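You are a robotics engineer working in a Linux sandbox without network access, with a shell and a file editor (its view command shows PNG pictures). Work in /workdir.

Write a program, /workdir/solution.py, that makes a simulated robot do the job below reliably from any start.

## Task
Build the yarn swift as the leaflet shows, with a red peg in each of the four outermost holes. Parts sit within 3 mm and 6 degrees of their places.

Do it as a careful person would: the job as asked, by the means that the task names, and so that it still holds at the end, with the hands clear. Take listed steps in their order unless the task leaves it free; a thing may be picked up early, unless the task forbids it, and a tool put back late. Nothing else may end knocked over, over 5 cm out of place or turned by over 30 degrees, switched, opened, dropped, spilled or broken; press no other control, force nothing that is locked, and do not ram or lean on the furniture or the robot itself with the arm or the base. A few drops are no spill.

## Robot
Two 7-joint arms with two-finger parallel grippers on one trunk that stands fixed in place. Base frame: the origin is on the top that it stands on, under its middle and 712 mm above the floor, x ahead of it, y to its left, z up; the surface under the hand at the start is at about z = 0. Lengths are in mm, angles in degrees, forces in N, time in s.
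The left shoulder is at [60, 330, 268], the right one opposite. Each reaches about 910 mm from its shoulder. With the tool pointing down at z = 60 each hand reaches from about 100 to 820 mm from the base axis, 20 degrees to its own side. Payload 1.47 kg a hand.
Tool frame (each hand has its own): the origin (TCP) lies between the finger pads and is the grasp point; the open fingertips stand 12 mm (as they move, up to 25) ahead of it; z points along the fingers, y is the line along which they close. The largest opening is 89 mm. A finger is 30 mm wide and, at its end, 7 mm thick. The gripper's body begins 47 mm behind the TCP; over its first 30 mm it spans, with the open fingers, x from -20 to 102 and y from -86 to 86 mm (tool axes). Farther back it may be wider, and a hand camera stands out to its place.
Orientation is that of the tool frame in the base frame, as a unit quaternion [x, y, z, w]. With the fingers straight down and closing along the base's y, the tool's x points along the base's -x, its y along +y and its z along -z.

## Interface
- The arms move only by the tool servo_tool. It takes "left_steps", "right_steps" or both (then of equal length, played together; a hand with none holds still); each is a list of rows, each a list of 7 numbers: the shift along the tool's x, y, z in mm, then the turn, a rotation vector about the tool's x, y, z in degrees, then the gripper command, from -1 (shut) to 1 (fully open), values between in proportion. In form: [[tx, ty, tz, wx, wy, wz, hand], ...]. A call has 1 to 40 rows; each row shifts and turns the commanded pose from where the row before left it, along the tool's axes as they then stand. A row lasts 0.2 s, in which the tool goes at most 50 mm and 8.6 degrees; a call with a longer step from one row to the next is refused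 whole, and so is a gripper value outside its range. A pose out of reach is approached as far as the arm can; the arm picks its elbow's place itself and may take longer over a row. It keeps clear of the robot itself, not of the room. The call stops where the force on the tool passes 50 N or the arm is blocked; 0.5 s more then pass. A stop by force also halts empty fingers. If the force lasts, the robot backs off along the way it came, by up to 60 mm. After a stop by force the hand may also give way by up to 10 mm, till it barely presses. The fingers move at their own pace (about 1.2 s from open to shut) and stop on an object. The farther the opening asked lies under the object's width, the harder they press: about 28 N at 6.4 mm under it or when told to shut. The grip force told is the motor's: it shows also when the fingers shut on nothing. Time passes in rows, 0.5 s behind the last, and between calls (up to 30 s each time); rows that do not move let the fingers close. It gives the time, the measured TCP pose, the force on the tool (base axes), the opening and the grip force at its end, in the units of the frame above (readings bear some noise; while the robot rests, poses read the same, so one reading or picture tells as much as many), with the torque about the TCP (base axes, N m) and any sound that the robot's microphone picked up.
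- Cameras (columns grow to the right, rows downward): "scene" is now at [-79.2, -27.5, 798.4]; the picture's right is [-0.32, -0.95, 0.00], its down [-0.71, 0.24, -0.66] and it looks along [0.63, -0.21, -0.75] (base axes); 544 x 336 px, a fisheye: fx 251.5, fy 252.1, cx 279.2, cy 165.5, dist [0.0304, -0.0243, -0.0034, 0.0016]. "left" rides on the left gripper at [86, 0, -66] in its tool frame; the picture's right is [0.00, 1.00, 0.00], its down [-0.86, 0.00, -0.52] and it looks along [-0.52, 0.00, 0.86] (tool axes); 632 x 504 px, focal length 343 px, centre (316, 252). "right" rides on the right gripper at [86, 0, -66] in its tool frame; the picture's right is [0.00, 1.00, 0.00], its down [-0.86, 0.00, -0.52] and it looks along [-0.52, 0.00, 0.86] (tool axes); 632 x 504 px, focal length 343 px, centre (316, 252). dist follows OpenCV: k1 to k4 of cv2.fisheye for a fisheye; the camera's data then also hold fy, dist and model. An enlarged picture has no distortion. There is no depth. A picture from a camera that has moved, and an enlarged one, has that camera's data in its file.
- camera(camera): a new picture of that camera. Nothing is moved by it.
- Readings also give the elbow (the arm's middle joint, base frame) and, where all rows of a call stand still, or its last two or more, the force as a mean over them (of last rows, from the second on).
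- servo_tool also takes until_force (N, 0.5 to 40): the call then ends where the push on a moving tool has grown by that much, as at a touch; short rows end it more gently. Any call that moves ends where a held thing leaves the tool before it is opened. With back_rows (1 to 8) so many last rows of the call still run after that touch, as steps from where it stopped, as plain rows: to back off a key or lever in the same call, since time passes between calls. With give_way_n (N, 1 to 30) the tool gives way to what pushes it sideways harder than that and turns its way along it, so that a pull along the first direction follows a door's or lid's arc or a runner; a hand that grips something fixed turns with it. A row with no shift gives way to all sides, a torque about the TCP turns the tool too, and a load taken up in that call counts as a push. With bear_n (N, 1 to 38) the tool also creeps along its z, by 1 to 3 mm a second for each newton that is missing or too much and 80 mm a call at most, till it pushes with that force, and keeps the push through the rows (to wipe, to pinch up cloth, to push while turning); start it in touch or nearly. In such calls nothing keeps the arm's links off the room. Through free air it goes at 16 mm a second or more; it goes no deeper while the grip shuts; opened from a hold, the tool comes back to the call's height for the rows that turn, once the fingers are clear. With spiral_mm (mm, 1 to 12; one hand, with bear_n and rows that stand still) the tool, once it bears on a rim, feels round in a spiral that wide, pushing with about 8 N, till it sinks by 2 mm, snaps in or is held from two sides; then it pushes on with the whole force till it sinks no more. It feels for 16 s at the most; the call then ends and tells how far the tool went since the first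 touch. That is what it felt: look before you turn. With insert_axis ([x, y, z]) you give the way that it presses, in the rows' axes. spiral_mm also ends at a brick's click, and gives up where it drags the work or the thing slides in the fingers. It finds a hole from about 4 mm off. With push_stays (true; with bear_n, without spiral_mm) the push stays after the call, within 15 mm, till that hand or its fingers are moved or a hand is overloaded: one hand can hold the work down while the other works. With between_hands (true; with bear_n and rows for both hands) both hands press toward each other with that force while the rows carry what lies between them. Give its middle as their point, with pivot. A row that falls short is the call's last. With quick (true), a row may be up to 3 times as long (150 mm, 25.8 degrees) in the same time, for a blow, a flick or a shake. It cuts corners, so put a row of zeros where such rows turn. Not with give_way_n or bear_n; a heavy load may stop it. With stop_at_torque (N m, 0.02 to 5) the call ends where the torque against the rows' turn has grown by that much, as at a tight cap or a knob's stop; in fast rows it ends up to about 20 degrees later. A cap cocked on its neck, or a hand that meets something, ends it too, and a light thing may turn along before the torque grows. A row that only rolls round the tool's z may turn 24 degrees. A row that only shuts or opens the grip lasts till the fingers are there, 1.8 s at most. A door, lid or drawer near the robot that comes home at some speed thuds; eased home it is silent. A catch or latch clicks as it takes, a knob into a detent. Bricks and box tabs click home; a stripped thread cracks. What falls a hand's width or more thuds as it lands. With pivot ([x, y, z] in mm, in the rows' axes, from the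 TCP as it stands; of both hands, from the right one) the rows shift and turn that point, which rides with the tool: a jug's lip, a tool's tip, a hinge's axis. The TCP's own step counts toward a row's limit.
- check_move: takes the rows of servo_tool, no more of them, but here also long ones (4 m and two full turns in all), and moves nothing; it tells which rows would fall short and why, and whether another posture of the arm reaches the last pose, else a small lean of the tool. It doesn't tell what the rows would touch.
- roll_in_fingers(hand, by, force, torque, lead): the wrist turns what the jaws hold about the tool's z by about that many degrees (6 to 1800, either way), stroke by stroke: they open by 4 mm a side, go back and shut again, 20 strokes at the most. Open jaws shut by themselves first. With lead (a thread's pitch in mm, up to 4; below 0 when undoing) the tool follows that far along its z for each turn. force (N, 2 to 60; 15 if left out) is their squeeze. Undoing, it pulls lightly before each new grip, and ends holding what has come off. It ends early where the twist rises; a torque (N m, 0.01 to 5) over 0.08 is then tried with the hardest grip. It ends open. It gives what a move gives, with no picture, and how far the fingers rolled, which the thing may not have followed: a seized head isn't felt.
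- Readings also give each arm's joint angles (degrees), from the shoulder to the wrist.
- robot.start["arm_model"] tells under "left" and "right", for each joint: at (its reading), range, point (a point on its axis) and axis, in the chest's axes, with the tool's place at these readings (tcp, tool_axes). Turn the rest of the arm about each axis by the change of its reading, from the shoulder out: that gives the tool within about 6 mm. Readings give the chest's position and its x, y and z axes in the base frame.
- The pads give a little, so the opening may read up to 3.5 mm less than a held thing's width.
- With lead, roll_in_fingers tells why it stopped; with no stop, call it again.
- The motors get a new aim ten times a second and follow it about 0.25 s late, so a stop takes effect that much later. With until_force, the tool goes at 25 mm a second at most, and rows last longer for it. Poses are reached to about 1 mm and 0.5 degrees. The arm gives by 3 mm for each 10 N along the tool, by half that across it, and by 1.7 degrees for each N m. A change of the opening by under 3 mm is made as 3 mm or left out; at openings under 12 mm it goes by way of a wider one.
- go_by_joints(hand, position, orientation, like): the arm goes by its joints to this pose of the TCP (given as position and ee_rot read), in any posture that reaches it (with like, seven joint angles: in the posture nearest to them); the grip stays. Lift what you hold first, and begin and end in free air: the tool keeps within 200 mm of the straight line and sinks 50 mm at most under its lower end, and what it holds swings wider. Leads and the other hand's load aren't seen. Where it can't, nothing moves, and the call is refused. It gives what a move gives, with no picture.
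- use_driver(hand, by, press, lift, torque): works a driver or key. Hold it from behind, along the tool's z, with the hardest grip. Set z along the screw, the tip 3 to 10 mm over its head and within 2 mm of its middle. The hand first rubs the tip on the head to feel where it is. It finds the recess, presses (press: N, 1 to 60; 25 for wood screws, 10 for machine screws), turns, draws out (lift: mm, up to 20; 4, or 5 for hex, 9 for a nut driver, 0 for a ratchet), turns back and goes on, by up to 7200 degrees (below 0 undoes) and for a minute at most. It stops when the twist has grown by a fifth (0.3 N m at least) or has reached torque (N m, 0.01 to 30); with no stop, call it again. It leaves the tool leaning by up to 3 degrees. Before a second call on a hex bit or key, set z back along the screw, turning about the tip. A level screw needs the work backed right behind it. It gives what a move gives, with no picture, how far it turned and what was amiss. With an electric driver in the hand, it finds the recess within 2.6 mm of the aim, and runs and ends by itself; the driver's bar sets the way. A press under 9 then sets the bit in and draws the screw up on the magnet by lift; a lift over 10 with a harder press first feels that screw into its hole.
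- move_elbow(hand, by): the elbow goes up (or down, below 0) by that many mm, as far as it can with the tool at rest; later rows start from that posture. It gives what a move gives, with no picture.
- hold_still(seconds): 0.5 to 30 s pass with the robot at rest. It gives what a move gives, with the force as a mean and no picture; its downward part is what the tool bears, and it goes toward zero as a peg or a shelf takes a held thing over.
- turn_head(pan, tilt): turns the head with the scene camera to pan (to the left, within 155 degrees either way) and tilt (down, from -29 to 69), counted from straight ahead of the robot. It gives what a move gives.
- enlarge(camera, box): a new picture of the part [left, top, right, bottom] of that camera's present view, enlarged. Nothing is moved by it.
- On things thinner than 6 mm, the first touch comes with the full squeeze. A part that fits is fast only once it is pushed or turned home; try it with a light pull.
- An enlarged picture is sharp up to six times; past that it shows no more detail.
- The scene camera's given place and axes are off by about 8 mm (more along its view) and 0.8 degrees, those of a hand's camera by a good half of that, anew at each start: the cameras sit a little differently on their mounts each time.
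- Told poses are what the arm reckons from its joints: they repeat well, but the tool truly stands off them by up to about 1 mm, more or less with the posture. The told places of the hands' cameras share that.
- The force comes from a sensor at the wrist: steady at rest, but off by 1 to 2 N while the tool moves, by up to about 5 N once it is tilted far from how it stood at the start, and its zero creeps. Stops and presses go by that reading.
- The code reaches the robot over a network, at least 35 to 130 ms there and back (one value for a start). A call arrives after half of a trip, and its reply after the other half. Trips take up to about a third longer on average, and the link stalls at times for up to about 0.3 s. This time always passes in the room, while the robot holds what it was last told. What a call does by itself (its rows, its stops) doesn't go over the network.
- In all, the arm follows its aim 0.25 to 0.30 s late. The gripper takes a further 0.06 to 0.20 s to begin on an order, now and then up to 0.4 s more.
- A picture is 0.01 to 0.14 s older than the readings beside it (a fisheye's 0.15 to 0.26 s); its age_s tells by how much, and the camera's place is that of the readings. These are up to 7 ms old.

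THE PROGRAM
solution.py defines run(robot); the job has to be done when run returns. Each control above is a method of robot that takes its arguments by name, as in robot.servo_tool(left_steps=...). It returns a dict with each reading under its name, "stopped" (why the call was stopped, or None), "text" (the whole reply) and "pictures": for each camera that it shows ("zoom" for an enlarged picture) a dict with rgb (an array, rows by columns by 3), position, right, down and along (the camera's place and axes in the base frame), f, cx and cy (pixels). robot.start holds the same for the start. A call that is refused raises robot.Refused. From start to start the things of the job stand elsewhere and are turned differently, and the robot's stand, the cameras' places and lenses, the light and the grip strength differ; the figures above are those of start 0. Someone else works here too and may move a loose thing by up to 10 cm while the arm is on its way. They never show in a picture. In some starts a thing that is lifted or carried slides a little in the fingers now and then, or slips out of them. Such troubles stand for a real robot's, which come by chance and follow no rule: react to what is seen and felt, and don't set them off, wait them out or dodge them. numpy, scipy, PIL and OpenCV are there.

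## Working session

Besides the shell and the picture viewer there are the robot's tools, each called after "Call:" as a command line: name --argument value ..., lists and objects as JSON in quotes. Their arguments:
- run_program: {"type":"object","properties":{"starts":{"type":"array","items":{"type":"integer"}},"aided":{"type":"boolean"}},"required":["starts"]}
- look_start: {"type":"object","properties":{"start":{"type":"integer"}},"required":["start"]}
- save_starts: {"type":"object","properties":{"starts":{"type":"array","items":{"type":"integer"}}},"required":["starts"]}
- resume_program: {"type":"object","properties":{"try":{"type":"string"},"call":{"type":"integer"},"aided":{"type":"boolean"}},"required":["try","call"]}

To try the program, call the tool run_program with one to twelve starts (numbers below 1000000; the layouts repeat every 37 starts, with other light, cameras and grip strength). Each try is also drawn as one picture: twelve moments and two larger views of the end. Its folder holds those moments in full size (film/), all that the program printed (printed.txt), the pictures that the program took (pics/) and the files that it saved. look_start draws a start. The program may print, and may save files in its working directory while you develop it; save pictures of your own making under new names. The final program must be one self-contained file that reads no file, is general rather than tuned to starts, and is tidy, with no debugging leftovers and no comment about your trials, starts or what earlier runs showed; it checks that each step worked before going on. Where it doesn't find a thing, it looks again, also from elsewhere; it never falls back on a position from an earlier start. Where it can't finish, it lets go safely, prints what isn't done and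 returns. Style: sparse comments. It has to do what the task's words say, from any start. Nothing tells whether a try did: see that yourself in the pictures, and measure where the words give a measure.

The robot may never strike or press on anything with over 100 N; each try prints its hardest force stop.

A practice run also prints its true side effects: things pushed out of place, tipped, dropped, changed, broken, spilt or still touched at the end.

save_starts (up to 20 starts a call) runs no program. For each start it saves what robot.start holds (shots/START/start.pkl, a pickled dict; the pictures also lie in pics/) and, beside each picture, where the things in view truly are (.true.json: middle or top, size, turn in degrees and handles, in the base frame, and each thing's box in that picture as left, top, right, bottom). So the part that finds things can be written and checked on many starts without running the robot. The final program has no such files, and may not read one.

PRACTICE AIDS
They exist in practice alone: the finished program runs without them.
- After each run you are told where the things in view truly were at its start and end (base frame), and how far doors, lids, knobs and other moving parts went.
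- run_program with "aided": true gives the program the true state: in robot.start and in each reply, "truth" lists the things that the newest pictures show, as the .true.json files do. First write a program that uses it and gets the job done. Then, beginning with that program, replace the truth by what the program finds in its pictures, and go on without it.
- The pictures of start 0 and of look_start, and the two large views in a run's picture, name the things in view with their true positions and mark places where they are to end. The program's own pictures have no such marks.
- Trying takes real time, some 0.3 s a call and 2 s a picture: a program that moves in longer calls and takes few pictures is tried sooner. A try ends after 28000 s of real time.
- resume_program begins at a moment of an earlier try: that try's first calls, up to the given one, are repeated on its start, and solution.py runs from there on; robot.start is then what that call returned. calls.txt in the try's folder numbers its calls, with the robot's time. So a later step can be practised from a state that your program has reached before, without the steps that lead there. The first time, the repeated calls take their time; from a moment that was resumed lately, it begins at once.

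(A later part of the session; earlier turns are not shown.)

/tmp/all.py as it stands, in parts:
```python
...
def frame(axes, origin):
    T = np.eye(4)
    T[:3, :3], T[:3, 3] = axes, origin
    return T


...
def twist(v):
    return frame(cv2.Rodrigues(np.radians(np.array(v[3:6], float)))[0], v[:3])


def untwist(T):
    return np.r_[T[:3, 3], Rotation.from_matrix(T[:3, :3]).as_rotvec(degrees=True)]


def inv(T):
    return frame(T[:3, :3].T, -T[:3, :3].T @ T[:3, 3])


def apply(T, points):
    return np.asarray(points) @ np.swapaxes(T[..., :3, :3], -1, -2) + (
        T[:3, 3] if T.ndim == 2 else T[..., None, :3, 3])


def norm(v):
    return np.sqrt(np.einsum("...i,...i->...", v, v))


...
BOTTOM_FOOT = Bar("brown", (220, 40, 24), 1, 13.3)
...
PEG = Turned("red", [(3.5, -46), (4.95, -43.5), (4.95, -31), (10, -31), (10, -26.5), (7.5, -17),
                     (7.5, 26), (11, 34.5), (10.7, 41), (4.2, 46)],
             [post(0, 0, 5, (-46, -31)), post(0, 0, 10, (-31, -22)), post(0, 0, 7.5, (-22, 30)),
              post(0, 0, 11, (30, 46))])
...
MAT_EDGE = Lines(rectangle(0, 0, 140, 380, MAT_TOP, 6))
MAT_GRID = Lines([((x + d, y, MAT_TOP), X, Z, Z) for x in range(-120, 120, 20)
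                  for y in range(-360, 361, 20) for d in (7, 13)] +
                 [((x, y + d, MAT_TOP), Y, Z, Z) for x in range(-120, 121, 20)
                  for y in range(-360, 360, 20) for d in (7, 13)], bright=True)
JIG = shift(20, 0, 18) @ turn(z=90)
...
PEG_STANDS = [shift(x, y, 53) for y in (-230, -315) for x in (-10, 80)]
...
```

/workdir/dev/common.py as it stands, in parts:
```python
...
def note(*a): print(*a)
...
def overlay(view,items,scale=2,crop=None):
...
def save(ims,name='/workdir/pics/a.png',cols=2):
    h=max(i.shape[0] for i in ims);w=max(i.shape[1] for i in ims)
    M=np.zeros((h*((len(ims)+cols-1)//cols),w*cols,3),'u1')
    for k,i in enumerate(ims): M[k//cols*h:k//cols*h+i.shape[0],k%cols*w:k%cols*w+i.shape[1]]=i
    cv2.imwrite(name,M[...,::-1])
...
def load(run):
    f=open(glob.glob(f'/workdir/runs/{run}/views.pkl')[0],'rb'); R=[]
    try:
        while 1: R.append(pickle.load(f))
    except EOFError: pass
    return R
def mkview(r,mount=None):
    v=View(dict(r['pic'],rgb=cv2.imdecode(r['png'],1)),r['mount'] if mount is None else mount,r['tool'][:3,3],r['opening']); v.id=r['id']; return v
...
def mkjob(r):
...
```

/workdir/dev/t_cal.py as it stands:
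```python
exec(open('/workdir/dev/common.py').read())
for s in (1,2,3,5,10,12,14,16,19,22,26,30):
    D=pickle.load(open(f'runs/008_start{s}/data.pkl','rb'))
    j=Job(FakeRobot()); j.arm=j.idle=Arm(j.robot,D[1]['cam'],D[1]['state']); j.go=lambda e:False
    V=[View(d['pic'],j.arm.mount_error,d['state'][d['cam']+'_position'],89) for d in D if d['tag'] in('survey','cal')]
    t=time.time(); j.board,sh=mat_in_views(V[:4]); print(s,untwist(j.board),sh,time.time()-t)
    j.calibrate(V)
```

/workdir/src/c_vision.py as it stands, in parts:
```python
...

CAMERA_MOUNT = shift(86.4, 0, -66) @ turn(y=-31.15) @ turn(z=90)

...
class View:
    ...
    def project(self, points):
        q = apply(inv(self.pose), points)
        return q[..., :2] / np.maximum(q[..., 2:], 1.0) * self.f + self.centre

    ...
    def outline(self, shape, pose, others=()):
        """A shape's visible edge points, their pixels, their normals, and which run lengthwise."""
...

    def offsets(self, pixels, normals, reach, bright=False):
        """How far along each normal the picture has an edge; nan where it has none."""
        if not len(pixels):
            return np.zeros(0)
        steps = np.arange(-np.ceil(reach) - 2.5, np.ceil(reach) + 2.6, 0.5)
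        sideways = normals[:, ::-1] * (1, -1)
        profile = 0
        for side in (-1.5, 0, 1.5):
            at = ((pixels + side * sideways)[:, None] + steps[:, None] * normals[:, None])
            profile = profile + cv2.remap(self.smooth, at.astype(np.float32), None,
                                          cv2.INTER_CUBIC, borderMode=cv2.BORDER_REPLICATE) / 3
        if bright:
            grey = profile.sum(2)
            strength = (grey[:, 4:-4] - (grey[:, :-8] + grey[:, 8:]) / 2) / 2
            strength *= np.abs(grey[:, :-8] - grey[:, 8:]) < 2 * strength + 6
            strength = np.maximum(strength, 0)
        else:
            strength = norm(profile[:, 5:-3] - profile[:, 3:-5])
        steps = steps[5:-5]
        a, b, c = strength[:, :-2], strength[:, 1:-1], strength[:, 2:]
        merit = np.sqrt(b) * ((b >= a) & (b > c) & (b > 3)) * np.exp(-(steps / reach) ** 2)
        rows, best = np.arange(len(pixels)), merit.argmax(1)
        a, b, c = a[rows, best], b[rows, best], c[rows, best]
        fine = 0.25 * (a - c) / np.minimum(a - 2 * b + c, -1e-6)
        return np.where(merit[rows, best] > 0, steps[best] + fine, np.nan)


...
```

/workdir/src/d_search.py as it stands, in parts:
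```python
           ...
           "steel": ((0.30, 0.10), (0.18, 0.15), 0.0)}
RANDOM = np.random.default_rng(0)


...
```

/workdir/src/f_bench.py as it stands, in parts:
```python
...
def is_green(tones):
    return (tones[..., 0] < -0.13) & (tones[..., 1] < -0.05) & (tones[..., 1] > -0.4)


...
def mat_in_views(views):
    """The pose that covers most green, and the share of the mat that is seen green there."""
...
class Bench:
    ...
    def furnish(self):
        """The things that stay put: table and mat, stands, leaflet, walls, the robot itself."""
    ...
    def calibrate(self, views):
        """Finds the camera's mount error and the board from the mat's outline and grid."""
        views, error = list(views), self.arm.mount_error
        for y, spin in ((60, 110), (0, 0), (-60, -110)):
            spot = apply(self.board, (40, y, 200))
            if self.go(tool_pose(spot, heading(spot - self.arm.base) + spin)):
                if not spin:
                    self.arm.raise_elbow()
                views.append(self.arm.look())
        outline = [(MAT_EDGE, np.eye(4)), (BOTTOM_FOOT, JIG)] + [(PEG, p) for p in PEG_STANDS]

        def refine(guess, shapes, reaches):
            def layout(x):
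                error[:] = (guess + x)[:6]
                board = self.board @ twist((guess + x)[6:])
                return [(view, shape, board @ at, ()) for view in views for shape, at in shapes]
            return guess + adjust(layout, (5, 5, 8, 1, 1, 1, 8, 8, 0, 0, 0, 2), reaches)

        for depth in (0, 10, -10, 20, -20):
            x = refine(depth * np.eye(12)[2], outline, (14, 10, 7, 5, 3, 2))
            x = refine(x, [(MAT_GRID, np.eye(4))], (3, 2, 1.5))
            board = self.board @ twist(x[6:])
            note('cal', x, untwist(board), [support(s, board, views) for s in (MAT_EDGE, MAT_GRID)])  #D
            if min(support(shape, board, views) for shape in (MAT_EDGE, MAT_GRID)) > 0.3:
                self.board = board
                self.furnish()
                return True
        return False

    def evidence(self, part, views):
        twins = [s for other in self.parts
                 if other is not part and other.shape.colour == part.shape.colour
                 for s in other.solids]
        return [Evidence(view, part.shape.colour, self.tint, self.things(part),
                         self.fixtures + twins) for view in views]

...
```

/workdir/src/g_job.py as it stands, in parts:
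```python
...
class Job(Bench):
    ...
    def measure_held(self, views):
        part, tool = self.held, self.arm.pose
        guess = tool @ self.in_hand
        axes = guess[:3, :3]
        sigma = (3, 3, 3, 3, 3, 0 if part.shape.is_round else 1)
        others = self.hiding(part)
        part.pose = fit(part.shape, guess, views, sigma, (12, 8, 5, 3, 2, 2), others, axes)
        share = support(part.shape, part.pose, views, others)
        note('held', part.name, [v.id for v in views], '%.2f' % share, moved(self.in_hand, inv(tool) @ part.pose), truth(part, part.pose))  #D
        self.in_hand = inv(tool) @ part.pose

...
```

View /workdir/pics/a.png

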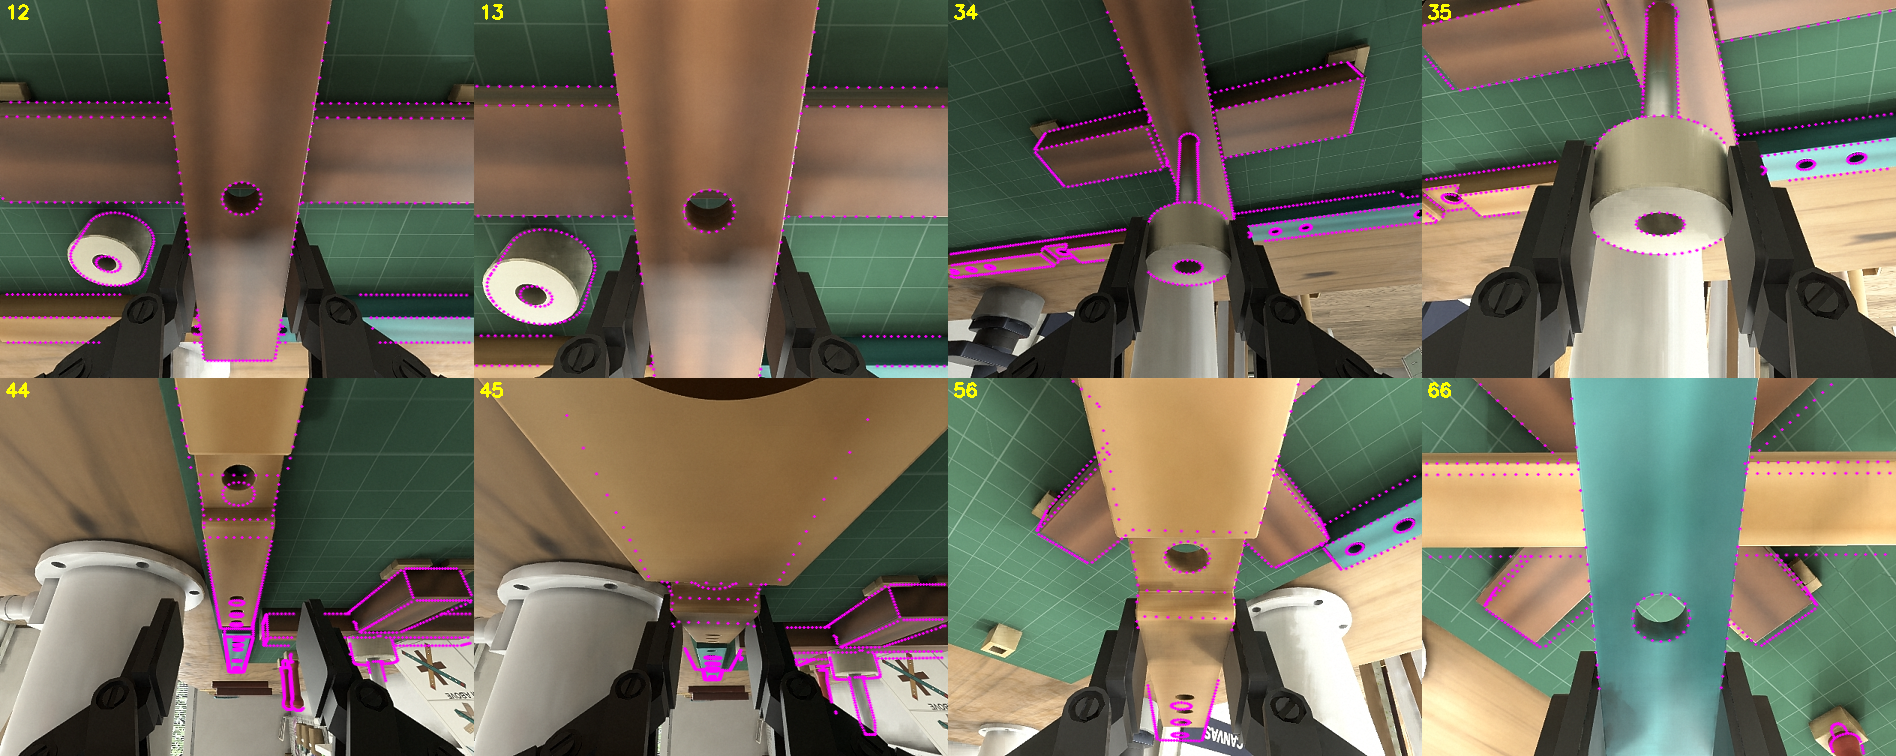

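```bash
cd /workdir && python - <<'EOF'
s=open('/workdir/src/c_vision.py').read()
a=s.index('    def offsets(self')
s=s[:a]+'''    def scale(self, points):
        """Pixels per mm."""
        return self.f / norm(points - self.pose[:3, 3])

    def edges_across(self, pixels, normals, reach, bright=False):
        """The best edges within reach along each normal: their offsets and merits from 0 to 1."""
        if not len(pixels):
            return np.zeros((2, 0, 4))
        limit = min(np.ceil(reach.max()), 90) + 2.5
        steps = np.arange(-limit, limit + 0.1, 0.5)
        sideways = normals[:, ::-1] * (1, -1)
        lanes = np.array([
            cv2.remap(self.smooth, np.float32((pixels + side * sideways)[:, None]
                                              + steps[:, None] * normals[:, None]),
                      None, cv2.INTER_CUBIC, borderMode=cv2.BORDER_REPLICATE)
            for side in (-1.5, 0, 1.5)])
        profile = lanes.mean(0)
        if bright:
            grey = profile.sum(2)
            strength = grey[:, 4:-4] - np.maximum(grey[:, :-8], grey[:, 8:]) * 0.6 \\
                - np.minimum(grey[:, :-8], grey[:, 8:]) * 0.4
        else:
            strength = norm(profile[:, 5:-3] - profile[:, 3:-5])
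        steps = steps[5:-5]
        a, b, c = strength[:, :-2], strength[:, 1:-1], strength[:, 2:]
        askew = norm(lanes[0] - lanes[2])[:, 5:-5]
        merit = b ** 2 / (b ** 2 + (0.7 * askew) ** 2 + 4 * np.abs(b) + 25)
        merit *= (b >= a) & (b > c) & (b > 2) & (np.abs(steps) <= reach[:, None])
        best = np.arange(len(pixels))[:, None], np.argsort(-merit, 1)[:, :4]
        a, b, c = a[best], b[best], c[best]
        fine = 0.25 * (a - c) / np.minimum(a - 2 * b + c, -1e-6)
        return steps[best[1]] + np.clip(fine, -0.5, 0.5), merit[best]


def adjust(layout, sigma, reaches):
    """The parameters x that bring most model edges onto edges in the pictures.

    layout(x) lists (view, shape, pose, solids that may hide it); sigma is the spread expected
    of each parameter, 0 for a fixed one; each round looks for edges within its reach in mm.
    """
    free = np.flatnonzero(sigma)
    x, sigma = np.zeros(len(sigma)), np.array(sigma, float)[free]
    for reach in reaches:
        samples, edges = [], []
        for view, shape, pose, others in layout(x):
            points, pixels, normals, _ = view.outline(shape, pose, others)
            scale = view.scale(apply(pose, points))
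            samples.append((points, normals))
            edges.append((*view.edges_across(pixels, normals, reach * scale + 2, shape.bright),
                          scale))
        offsets, merits, scale = map(np.concatenate, zip(*edges))

        def across(at):
            return np.concatenate([(view.project(apply(pose, points)) * normals).sum(1) for
                                   (view, _, pose, _), (points, normals) in zip(layout(at), samples)])

        J = (np.stack([across(x + 0.01 * np.eye(len(x))[i]) for i in free]) - across(x)).T / 0.01
        steps = RANDOM.normal(0, sigma * reach / reaches[0], (60 if reach > 1.5 else 1, len(free)))
        steps[0] = 0
        for blur in np.geomspace(reach / 3, max(0.1, reach / 20), 7):
            width = 0.5 + blur * scale
            misses = (offsets - (steps @ J.T)[..., None]) / width[:, None]
            pull = merits * np.exp(-0.5 * np.minimum(misses ** 2, 30))
            targets = offsets[np.arange(len(J)), pull.argmax(-1)]
            weights = 0.3 * pull.max(-1) / width ** 2
            normal = (J.T * weights[:, None]) @ J + np.diag(sigma ** -2)
            wanted = (weights * targets) @ J - x[free] / sigma ** 2
            steps = np.linalg.solve(normal, wanted[..., None])[..., 0]
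        x[free] += steps[np.argmax(pull.max(-1).sum(1) - 0.5 * norm((x[free] + steps) / sigma) ** 2)]
    layout(x)
    return x


def fit(shape, pose, views, sigma, reaches=(6, 3, 1, 1), others=(), axes=np.eye(3), about=None):
    """The pose nearby that matches the pictures; sigma refers to the given axes and point."""
    pivot = frame(axes, pose[:3, 3] if about is None else about)

    def posed(x):
        return pivot @ twist(x) @ inv(pivot) @ pose

    return posed(adjust(lambda x: [(v, shape, posed(x), others) for v in views], sigma, reaches))


def support(shape, pose, views, others=()):
    """From 0 to 1: how far the pictures bear out a shape's edges, both lengthwise and across."""
    hits, counts = np.zeros(2), np.zeros(2)
    for view in views:
        points, pixels, normals, lengthwise = view.outline(shape, pose, others)
        slack = 0.7 + 0.3 * view.scale(apply(pose, points))
        merits = view.edges_across(pixels, normals, slack, shape.bright)[1][:, 0]
        hits += np.bincount(lengthwise, np.clip(merits * 4 - 0.7, 0, 1), 2)
        counts += np.bincount(lengthwise, minlength=2)
    overall = hits.sum() / (counts.sum() + 10)
    return float(np.min((hits + 15 * overall) / (counts + 15)))
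'''
s=s.replace('CAMERA_MOUNT = shift','RANDOM = np.random.default_rng(0)\nCAMERA_MOUNT = shift')
open('/workdir/src/c_vision.py','w').write(s)
s=open('/workdir/src/d_search.py').read()
s=s.replace("RANDOM = np.random.default_rng(0)\n","")
open('/workdir/src/d_search.py','w').write(s)
s=open('/workdir/src/f_bench.py').read()
a=s.index("        outline = [(MAT_EDGE"); b=s.index("    def evidence")
s=s[:a]+'''        outline = [(MAT_EDGE, np.eye(4)), (BOTTOM_FOOT, JIG)] + [(PEG, p) for p in PEG_STANDS]

        def refine(guess, shapes, reaches):
            def layout(x):
                error[:] = (guess + x)[:6]
                board = self.board @ twist((guess + x)[6:])
                return [(view, shape, board @ at, ()) for view in views for shape, at in shapes]
            return guess + adjust(layout, (3, 3, 8, 0.5, 0.5, 0.5, 8, 8, 0, 0, 0, 1), reaches)

        for _ in range(3):
            x = refine(np.zeros(12), outline, (22, 10, 4, 1.5))
            x = refine(x, [(MAT_GRID, np.eye(4))], (1.5, 1.5))
            board = self.board @ twist(x[6:])
            shares = [support(MAT_GRID, board, [view]) for view in views]
            note('cal', x, untwist(board), np.array(shares), '%.2f' % support(MAT_EDGE, board, views))  #D
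            if sorted(shares)[1] > 0.3 and support(MAT_EDGE, board, views) > 0.3:
                self.board = board
                self.furnish()
                return True
        return False

'''+s[b:]
s=s.replace("sigma, (12, 8, 5, 3, 2, 2), others, axes)","sigma, (8, 3, 1, 1), others, axes)")
open('/workdir/src/f_bench.py','w').write(s)
s=open('/workdir/src/g_job.py').read()
s=s.replace("sigma, (12, 8, 5, 3, 2, 2), others, axes)","sigma, (8, 3, 1, 1), others, axes)")
open('/workdir/src/g_job.py','w').write(s)
EOF
cat >> dev/t_cal.py <<'EOF'
for run in ('011_start0','012_start0'):
    R=load(run); j=mkjob(R[0]); j.go=lambda e:False; V=[mkview(r,j.arm.mount_error) for r in R[:7]]
    t=time.time(); j.board,sh=mat_in_views(V[:4]); print(untwist(j.board),sh); j.calibrate(V); print(time.time()-t)
save([overlay(v,[(MAT_EDGE,j.board)],.7) for v in V[1:]]+[cv2.resize(np.uint8(is_green(v.tones))[...,None]*v.rgb,None,fx=.7,fy=.7) for v in V[1:3]],cols=4)
EOF
python dev/t_cal.py | grep -v "^[0-9]* \[" | sed -E 's/  +/ /g'
```

```text
cal [-0.21 -2.35 -2.07 0.08 -0.37 -0.02 1.63 5.7 0. 0. 0. 1.02] [ 265.26 -250.34 0. 0. 0. 0.02] [0.74 0.67 0.68 0.5 0.72 0.69 0.68 0.53] 0.59
cal [ 0.71 -4.28 -6.77 -0.23 0.27 0.63 -0.6 -2.23 0. 0. 0. 1.01] [ 265.28 -350.29 0. 0. 0. 0.01] [0.56 0.52 0.47 0.51 0.66 0.59 0.6 0.69] 0.59
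cal [-1.26 2.63 8.13 0.44 0.43 0.58 -3.12 -2.15 0. 0. 0. 0.01] [ 264.88 -350.15 0. 0. 0. 0.01] [0.68 0.68 0.72 0.71 0.83 0.75 0.8 0.79] 0.51
cal [ 1.27 0.16 -4.69 -0.13 0.23 0.12 -3.25 -2.44 0. 0. 0. -0.04] [ 264.75 -350.44 0. 0. 0. -0.04] [0.58 0.62 0.61 0.62 0.86 0.72 0.71 0.71] 0.66
cal [ -0.23 1.56 2.34 0.19 0.27 -0.35 1.05 -11.15 0. 0. 0. -0.05] [265.05 248.85 0. 0. 0. -0.05] [0.72 0.67 0.74 0.73 0.6 0.84 0.78 0.57] 0.55
cal [ 0.45 2.28 4.04 0.26 -0.06 -0.01 -3.48 1.37 0. 0. 0. -0.08] [ 264.52 -150.63 0. 0. 0. -0.08] [0.48 0.56 0.5 0.43 0.57 0.56 0.68 0.76] 0.53
cal [ 0.16 1.41 0.35 0.29 0.09 -0.21 -3.18 1.87 0. 0. 0. -0.02] [ 264.82 -250.13 0. 0. 0. -0.02] [0.6 0.58 0.55 0.51 0.7 0.73 0.67 0.63] 0.66
cal [ 0.32 -5.16 -0.23 0.25 -0.04 0.05 6.28 1.73 0. 0. 0. 0.96] [ 264.16 -350.31 0. 0. 0. -0.04] [0.53 0.62 0.59 0.52 0.58 0.69 0.59 0.81] 0.33
cal [ 3.68 1.09 7.78 0.01 -0.06 -0.19 -4.89 1.76 0. 0. 0. 1.03] [ 264.99 -350.29 0. 0. 0. 0.03] [0.54 0.56 0.59 0.6 0.79 0.71 0.75 0.65] 0.49
cal [-1.53 -2.33 6.17 -0.43 0.19 0. -2.52 2.26 0. 0. 0. -0.03] [ 265.48 -249.74 0. 0. 0. -0.03] [0.54 0.67 0.62 0.66 0.83 0.75 0.74 0.61] 0.55
cal [ 1.68 1.81 -0.11 0.39 0.23 -0.26 -3.12 5.96 0. 0. 0. 0.03] [ 264.88 -250.04 0. 0. 0. 0.03] [0.62 0.63 0.64 0.68 0.81 0.75 0.82 0.68] 0.43
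cal [ 1.97 -1.88 -5.06 -0.09 0.45 0.01 0.75 -5.97 0. 0. 0. -0.02] [ 264.75 -149.97 0. 0. 0. -0.02] [0.45 0.51 0.46 0.45 0.7 0.59 0.77 0.61] 0.43
[ 276. -400. 0. 0. 0. 0.] 0.7225898
cal [ -1.86 1.07 -4.25 -0.54 0.06 -0.25 -11.27 0.1 0. 0. 0. -0.02] [ 264.73 -399.9 0. 0. 0. -0.02] [0.56 0.59 0.57 0.54 0.7 0.67 0.73] 0.59
1.2572031021118164
[ 276. -400. 0. 0. 0. 0.] 0.71841604
cal [ -2. 1.31 -4.18 -0.5 0.09 -0.31 -11.22 0.02 0. 0. 0. 0.05] [ 264.78 -399.98 0. 0. 0. 0.05] [0.58 0.58 0.57 0.51 0.7 0.67 0.66] 0.62
1.2570416927337646
```

View /workdir/pics/a.png

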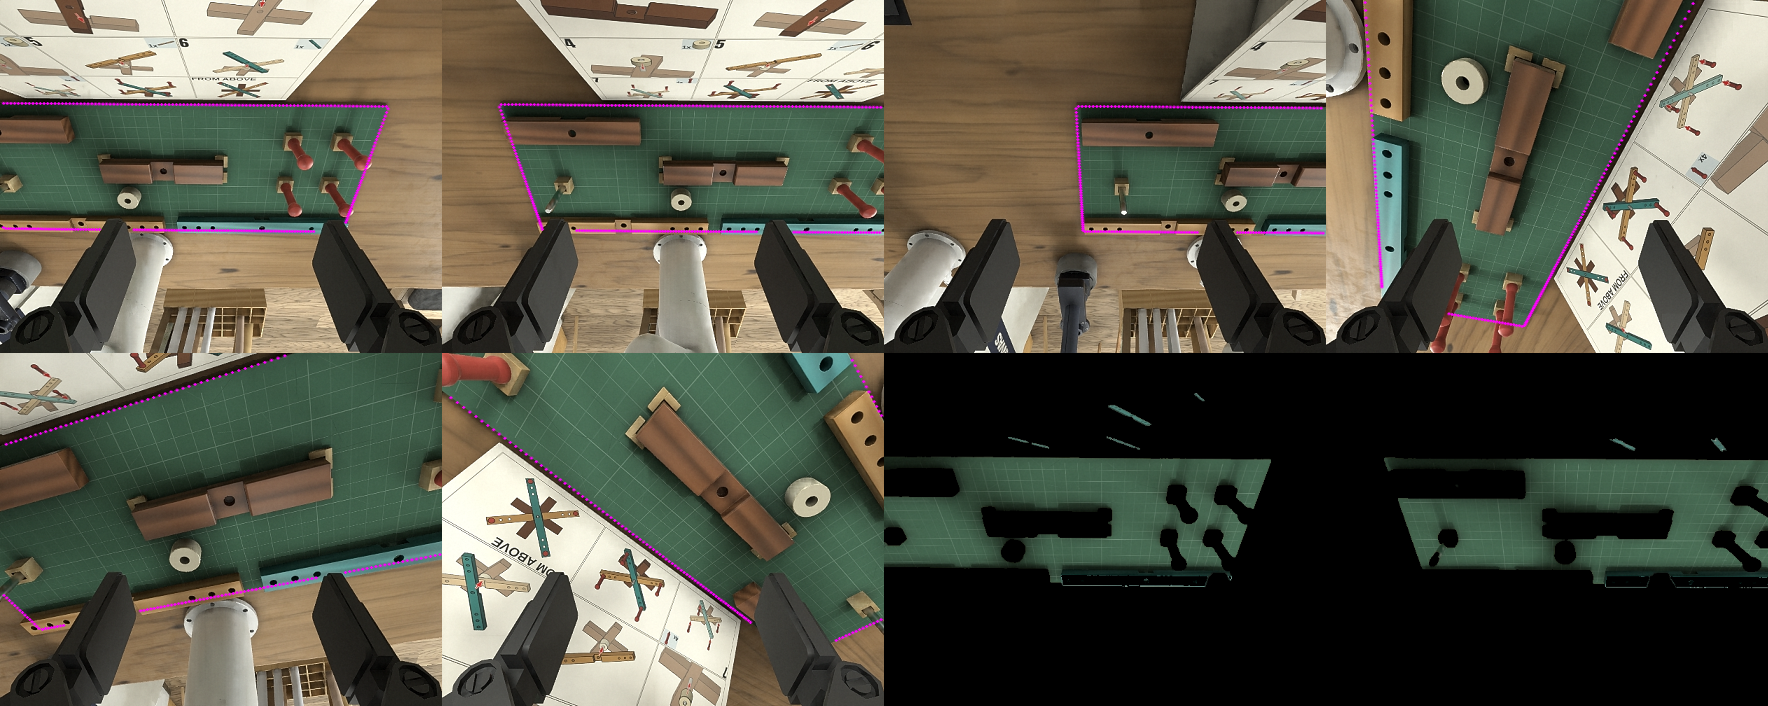

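```bash
cd /workdir && ls && wc -l src/*.py dev/*.py && cat src/a_geometry.py src/b_shapes.py
```

```text
build.py
dev
lg.sh
mont.py
pics
runs
shots
solution.py
src
start0
tab.py
  124 src/a_geometry.py
  161 src/b_shapes.py
  171 src/c_vision.py
  153 src/d_search.py
  157 src/e_arm.py
  248 src/f_bench.py
  236 src/g_job.py
    5 src/z_run.py
   26 dev/cal1.py
   39 dev/col.py
   43 dev/common.py
   24 dev/dim.py
   42 dev/dim2.py
   71 dev/mini.py
   20 dev/o1.py
   58 dev/recorder.py
    5 dev/show.py
   11 dev/t_cal.py
   32 dev/t_search.py
   10 dev/v.py
 1636 total
"""Builds the yarn swift: cross foot, spindle, collar, plain arm, teal arm, four pegs.

Poses are 4x4 matrices in the base frame; lengths are in mm, angles in degrees.
"""
import itertools
from functools import cached_property

import cv2
import numpy as np
from scipy.spatial.transform import Rotation


# ---------------------------------------------------------------- geometry

def frame(axes, origin):
    T = np.eye(4)
    T[:3, :3], T[:3, 3] = axes, origin
    return T


def shift(x=0.0, y=0.0, z=0.0):
    return frame(np.eye(3), (x, y, z))


def turn(x=0.0, y=0.0, z=0.0):
    return twist((0, 0, 0, x, y, z))


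def twist(v):
    return frame(cv2.Rodrigues(np.radians(np.array(v[3:6], float)))[0], v[:3])


def untwist(T):
    return np.r_[T[:3, 3], Rotation.from_matrix(T[:3, :3]).as_rotvec(degrees=True)]


def inv(T):
    return frame(T[:3, :3].T, -T[:3, :3].T @ T[:3, 3])


def apply(T, points):
    return np.asarray(points) @ np.swapaxes(T[..., :3, :3], -1, -2) + (
        T[:3, 3] if T.ndim == 2 else T[..., None, :3, 3])


def norm(v):
    return np.sqrt(np.einsum("...i,...i->...", v, v))


def unit(v):
    return v / np.maximum(norm(v), 1e-9)[..., None]


def wrap(angle, period=360.0):
    return (angle + period / 2) % period - period / 2


def heading(v):
    return np.degrees(np.arctan2(v[1], v[0]))


def angle(a, b):
    return np.degrees(np.arccos(np.clip(np.dot(a, b), -1, 1)))


def spread(low, high, pitch):
    n = max(1, int(round(abs(high - low) / pitch)))
    return low + (high - low) * (np.arange(n) + 0.5) / n


UP = np.array([0.0, 0.0, 1.0])


class Solid:
    """A box, or a cylinder along its z."""

    def __init__(self, pose, half, is_round=False):
        self.pose, self.half, self.is_round = pose, np.array(half, float), is_round

    def moved(self, T):
        return Solid(T @ self.pose, self.half, self.is_round)

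    def distance(self, points):
        q = np.abs(apply(inv(self.pose), points))
        if self.is_round:
            q = np.stack([norm(q[..., :2]), q[..., 2]], -1) - self.half[1:]
        else:
            q = q - self.half
        return norm(np.maximum(q, 0)) + np.minimum(q.max(-1), 0)

    def hides(self, points, eye, grow=0.0):
        to_local = inv(self.pose)
        e = apply(to_local, eye)
        d = apply(to_local, points) - e + 1e-7
        half = self.half + grow
        a, b = (-half - e) / d, (half - e) / d
        near, far = np.minimum(a, b), np.maximum(a, b)
        if self.is_round:
            dd = norm(d[..., :2]) ** 2
            mid = -(d[..., :2] @ e[:2]) / dd
            root = mid ** 2 - (e[:2] @ e[:2] - half[0] ** 2) / dd
            root = np.sign(root) * np.sqrt(np.abs(root))
            near[..., :2], far[..., :2] = (mid - root)[..., None], (mid + root)[..., None]
        return np.maximum(near.max(-1), 0) < np.minimum(far.min(-1), 1)


def box(x, y, z):
    low, high = np.array([x, y, z], float).T
    return Solid(shift(*(low + high) / 2), np.abs(high - low) / 2)


def post(x, y, radius, z):
    return Solid(shift(x, y, (z[0] + z[1]) / 2), (radius, radius, abs(z[1] - z[0]) / 2), True)


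def surface(solid, pitch):
    """Points all over a solid, its edges included."""
    axes = [np.linspace(-h, h, int(np.ceil(2 * h / pitch)) + 1) for h in solid.half]
    grid = np.stack(np.meshgrid(*axes), -1).reshape(-1, 3)
    grid = grid[(np.abs(grid) > solid.half - 1e-6).any(1)]
    if solid.is_round:
        grid[:, :2] = unit(grid[:, :2]) * np.abs(grid[:, :2]).max(1)[:, None]
    return apply(solid.pose, grid)


# ---------------------------------------------------------------- the kit

X, Y, Z = np.eye(3)


def line_edge(a, b, first, second, pitch=4.0):
    """Samples of an edge: point, tangent and the normals of its two faces."""
    a, b = np.array(a, float), np.array(b, float)
    length = norm(b - a)
    return [(a + (b - a) * s / length, unit(b - a), first, second)
            for s in spread(1, length - 1, pitch)]


def ring_edge(centre, radius, normal, count=20):
    return [(centre + radius * (np.cos(a) * X + np.sin(a) * Y), np.cos(a) * Y - np.sin(a) * X,
             normal, normal) for a in np.arange(count) * 2 * np.pi / count]


def facing(edges, eye):
    sight = unit(eye - edges[:, 0])
    return np.einsum("nki,ni->nk", edges[:, 2:], sight)


class Bar:
    """A bar along x with a half lap in its middle, open to +z (lap=1) or -z (lap=-1)."""

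    is_round, bright, axis = False, False, X

    def __init__(self, colour, size, lap, bore, peg_holes=()):
        self.colour, self.half, self.lap = colour, np.array(size) / 2, lap
        l, w, h = self.half
        gap, bevel = w + 0.4, 2.0
        top = lap * Z
        self.solids = [box((-l, -gap), (-w, w), (-h, h)), box((gap, l), (-w, w), (-h, h)),
                       box((-gap - 1, gap + 1), (-w, w), (0, -lap * h))]
        edges = []
        for s in (-1, 1):
            edges += line_edge((-l, s * w, -lap * h), (l, s * w, -lap * h), s * Y, -top)
            edges += line_edge((-gap, s * w, 0), (gap, s * w, 0), s * Y, top)
            edges += line_edge((s * gap, -w, 0), (s * gap, w, 0), top, top)
            x = s * (gap + bevel)
            edges += line_edge((x, -w, lap * h), (x, w, lap * h), top, top)
            for t in (-1, 1):
                edges += line_edge((x, t * w, lap * h), (s * l, t * w, lap * h), t * Y, top)
                edges += line_edge((s * l, -w, t * h), (s * l, w, t * h), s * X, t * Z, 2)
                edges += line_edge((s * l, t * w, -h), (s * l, t * w, h), s * X, t * Y, 2)
                edges += line_edge((s * gap, t * w, 0), (s * gap, t * w, lap * (h - bevel)),
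                                   -s * X, t * Y, 2)
        self.probes = np.array([e for e in edges if abs(e[0][0]) > gap + bevel][::4])
        self.core = np.outer(np.linspace(-0.85, 0.85, 6) * l, X)
        self.rests = [(np.eye(4), h)] * 3 + [(turn(x=90), w)]
        holes = [(0 * Z, bore / 2, top), (-h * top, bore / 2, -top)]
        holes += [(s * x * X + t * h * Z, 5.3, t * Z)
                  for x in peg_holes for s in (-1, 1) for t in (-1, 1)]
        for hole in holes:
            edges += ring_edge(*hole)
        self.edges = np.array(edges)
        self.holes = np.array([(centre, normal) for centre, _, normal in holes])

    def outline(self, eye):
        edges = self.edges[facing(self.edges, eye).max(1) > 0.05]
        hidden = np.any([s.hides(edges[:, 0], eye, -0.6) for s in self.solids], 0)
        return edges[~hidden, 0], edges[~hidden, 1]


class Turned:
    """A turned part along z, given by its profile of (radius, z) from the bottom up."""

    is_round, bright, axis = True, False, Z

    def __init__(self, colour, profile, solids, bore=0.0):
        self.colour, self.profile, self.solids = colour, np.array(profile, float), solids
        r, z = self.profile.T
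        self.half = np.array([r.max(), r.max(), z.max()])
        closed = np.vstack([(0, z[0]), self.profile, (0, z[-1])])
        along = unit(np.diff(closed, axis=0))
        normals = along[:, ::-1] * (1, -1)
        rims = []
        for (radius, height), below, above in zip(self.profile, normals, normals[1:]):
            for point, tangent, _, _ in ring_edge(height * Z, radius, Z, int(12 + 2 * radius)):
                out = unit(point * (1, 1, 0))
                rims.append((point, tangent, below[0] * out + below[1] * Z,
                             above[0] * out + above[1] * Z))
        holes = [(z[0] * Z, -Z), (z[-1] * Z, Z)] if bore else []
        for centre, normal in holes:
            rims += ring_edge(centre, bore / 2, normal)
        self.holes = np.array(holes).reshape(-1, 2, 3)
        self.edges = np.array(rims)
        self.flanks = np.array([(*(a + (b - a) * s / norm(b - a)), *normal)
                                for a, b, normal in zip(self.profile, self.profile[1:], normals[1:])
                                for s in spread(0, norm(b - a), 2.0) if normal[0] > 0.1])
        facets = [apply(turn(z=a), [(radius, 0, height), Z, (0.966, 0.259, 0), (0.966, -0.259, 0)])
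                  for radius, height, _, _ in self.flanks[1::4] for a in range(0, 360, 30)]
        ends = self.edges[np.abs(self.edges[:, 0, 2]) > 0.85 * z.max()]
        self.probes = np.vstack([facets, ends[::2]])
        self.core = (np.array([e[0] for e in ring_edge(0 * Z, 14, Z, 6)]) if bore
                     else np.outer(np.linspace(-0.85, 0.85, 6) * z.max(), Z))
        self.rests = [(np.eye(4), z.max()), (turn(y=90), r.max())]

    def outline(self, eye):
        faces = facing(self.edges, eye)
        sharp = np.einsum("ni,ni->n", self.edges[:, 2], self.edges[:, 3])
        crease = (sharp < 0.6) | (sharp > 0.9999)
        rims = self.edges[(faces.max(1) > 0) & ((faces.min(1) < 0) | crease)]
        r, z, nr, nz = self.flanks.T
        cosine = (r - nz * (eye[2] - z) / nr) / max(norm(eye[:2]), 1e-6)
        seen = np.abs(cosine) < 1
        points, tangents = [rims[:, 0]], [rims[:, 1]]
        for side in (-1, 1):
            a = np.arctan2(eye[1], eye[0]) + side * np.arccos(np.clip(cosine, -1, 1))
            points.append(np.stack([r * np.cos(a), r * np.sin(a), z], 1)[seen])
            tangents.append(np.stack([-nz * np.cos(a), -nz * np.sin(a), nr], 1)[seen])
        points, tangents = np.vstack(points), np.vstack(tangents)
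        ray = points[:, None] + unit(eye - points)[:, None] * np.arange(1.5, 100, 2)[:, None]
        limit = np.interp(ray[..., 2], self.profile[:, 1], self.profile[:, 0], -1, -1)
        free = (norm(ray[..., :2]) > limit - 0.2).all(1)
        return points[free], tangents[free]


class Lines:
    """Fixed edges, or painted lines if bright."""

    axis = X

    def __init__(self, edges, bright=False):
        self.edges, self.bright = np.array(edges), bright

    def outline(self, eye):
        edges = self.edges[facing(self.edges, eye).max(1) > 0.05]
        return edges[:, 0], edges[:, 1]


def rectangle(x, y, half_x, half_y, z, pitch):
    corners = [(x + a * half_x, y + b * half_y, z) for a, b in ((1, 1), (1, -1), (-1, -1), (-1, 1))]
    return [e for i in range(4) for e in line_edge(corners[i - 1], corners[i], Z, Z, pitch)]


PEG_HOLES = (105, 135, 165)
BOTTOM_FOOT = Bar("brown", (220, 40, 24), 1, 13.3)
CROSS_FOOT = Bar("brown", (220, 40, 24), -1, 13.3)
PLAIN_ARM = Bar("beech", (360, 32, 18), 1, 13.4, PEG_HOLES)
TEAL_ARM = Bar("teal", (360, 32, 18), -1, 13.4, PEG_HOLES)
COLLAR = Turned("cream", [(19, -11), (20, -10), (20, 10), (19, 11)],
                [post(0, 0, 20, (-11, 11))], bore=13)
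SPINDLE = Turned("steel", [(4.1, -44), (6, -41), (6, 34.3), (3.8, 44)], [post(0, 0, 6, (-44, 44))])
PEG = Turned("red", [(3.5, -46), (4.95, -43.5), (4.95, -31), (10, -31), (10, -26.5), (7.5, -17),
                     (7.5, 26), (11, 34.5), (10.7, 41), (4.2, 46)],
             [post(0, 0, 5, (-46, -31)), post(0, 0, 10, (-31, -22)), post(0, 0, 7.5, (-22, 30)),
              post(0, 0, 11, (30, 46))])

MAT_TOP = 6.0
MAT_EDGE = Lines(rectangle(0, 0, 140, 380, MAT_TOP, 6))
MAT_GRID = Lines([((x + d, y, MAT_TOP), X, Z, Z) for x in range(-120, 120, 20)
                  for y in range(-360, 361, 20) for d in (7, 13)] +
                 [((x, y + d, MAT_TOP), Y, Z, Z) for x in range(-120, 121, 20)
                  for y in range(-360, 360, 20) for d in (7, 13)], bright=True)
JIG = shift(20, 0, 18) @ turn(z=90)
SPINDLE_STAND = shift(-10, 300, 50)
PEG_STANDS = [shift(x, y, 53) for y in (-230, -315) for x in (-10, 80)]
```

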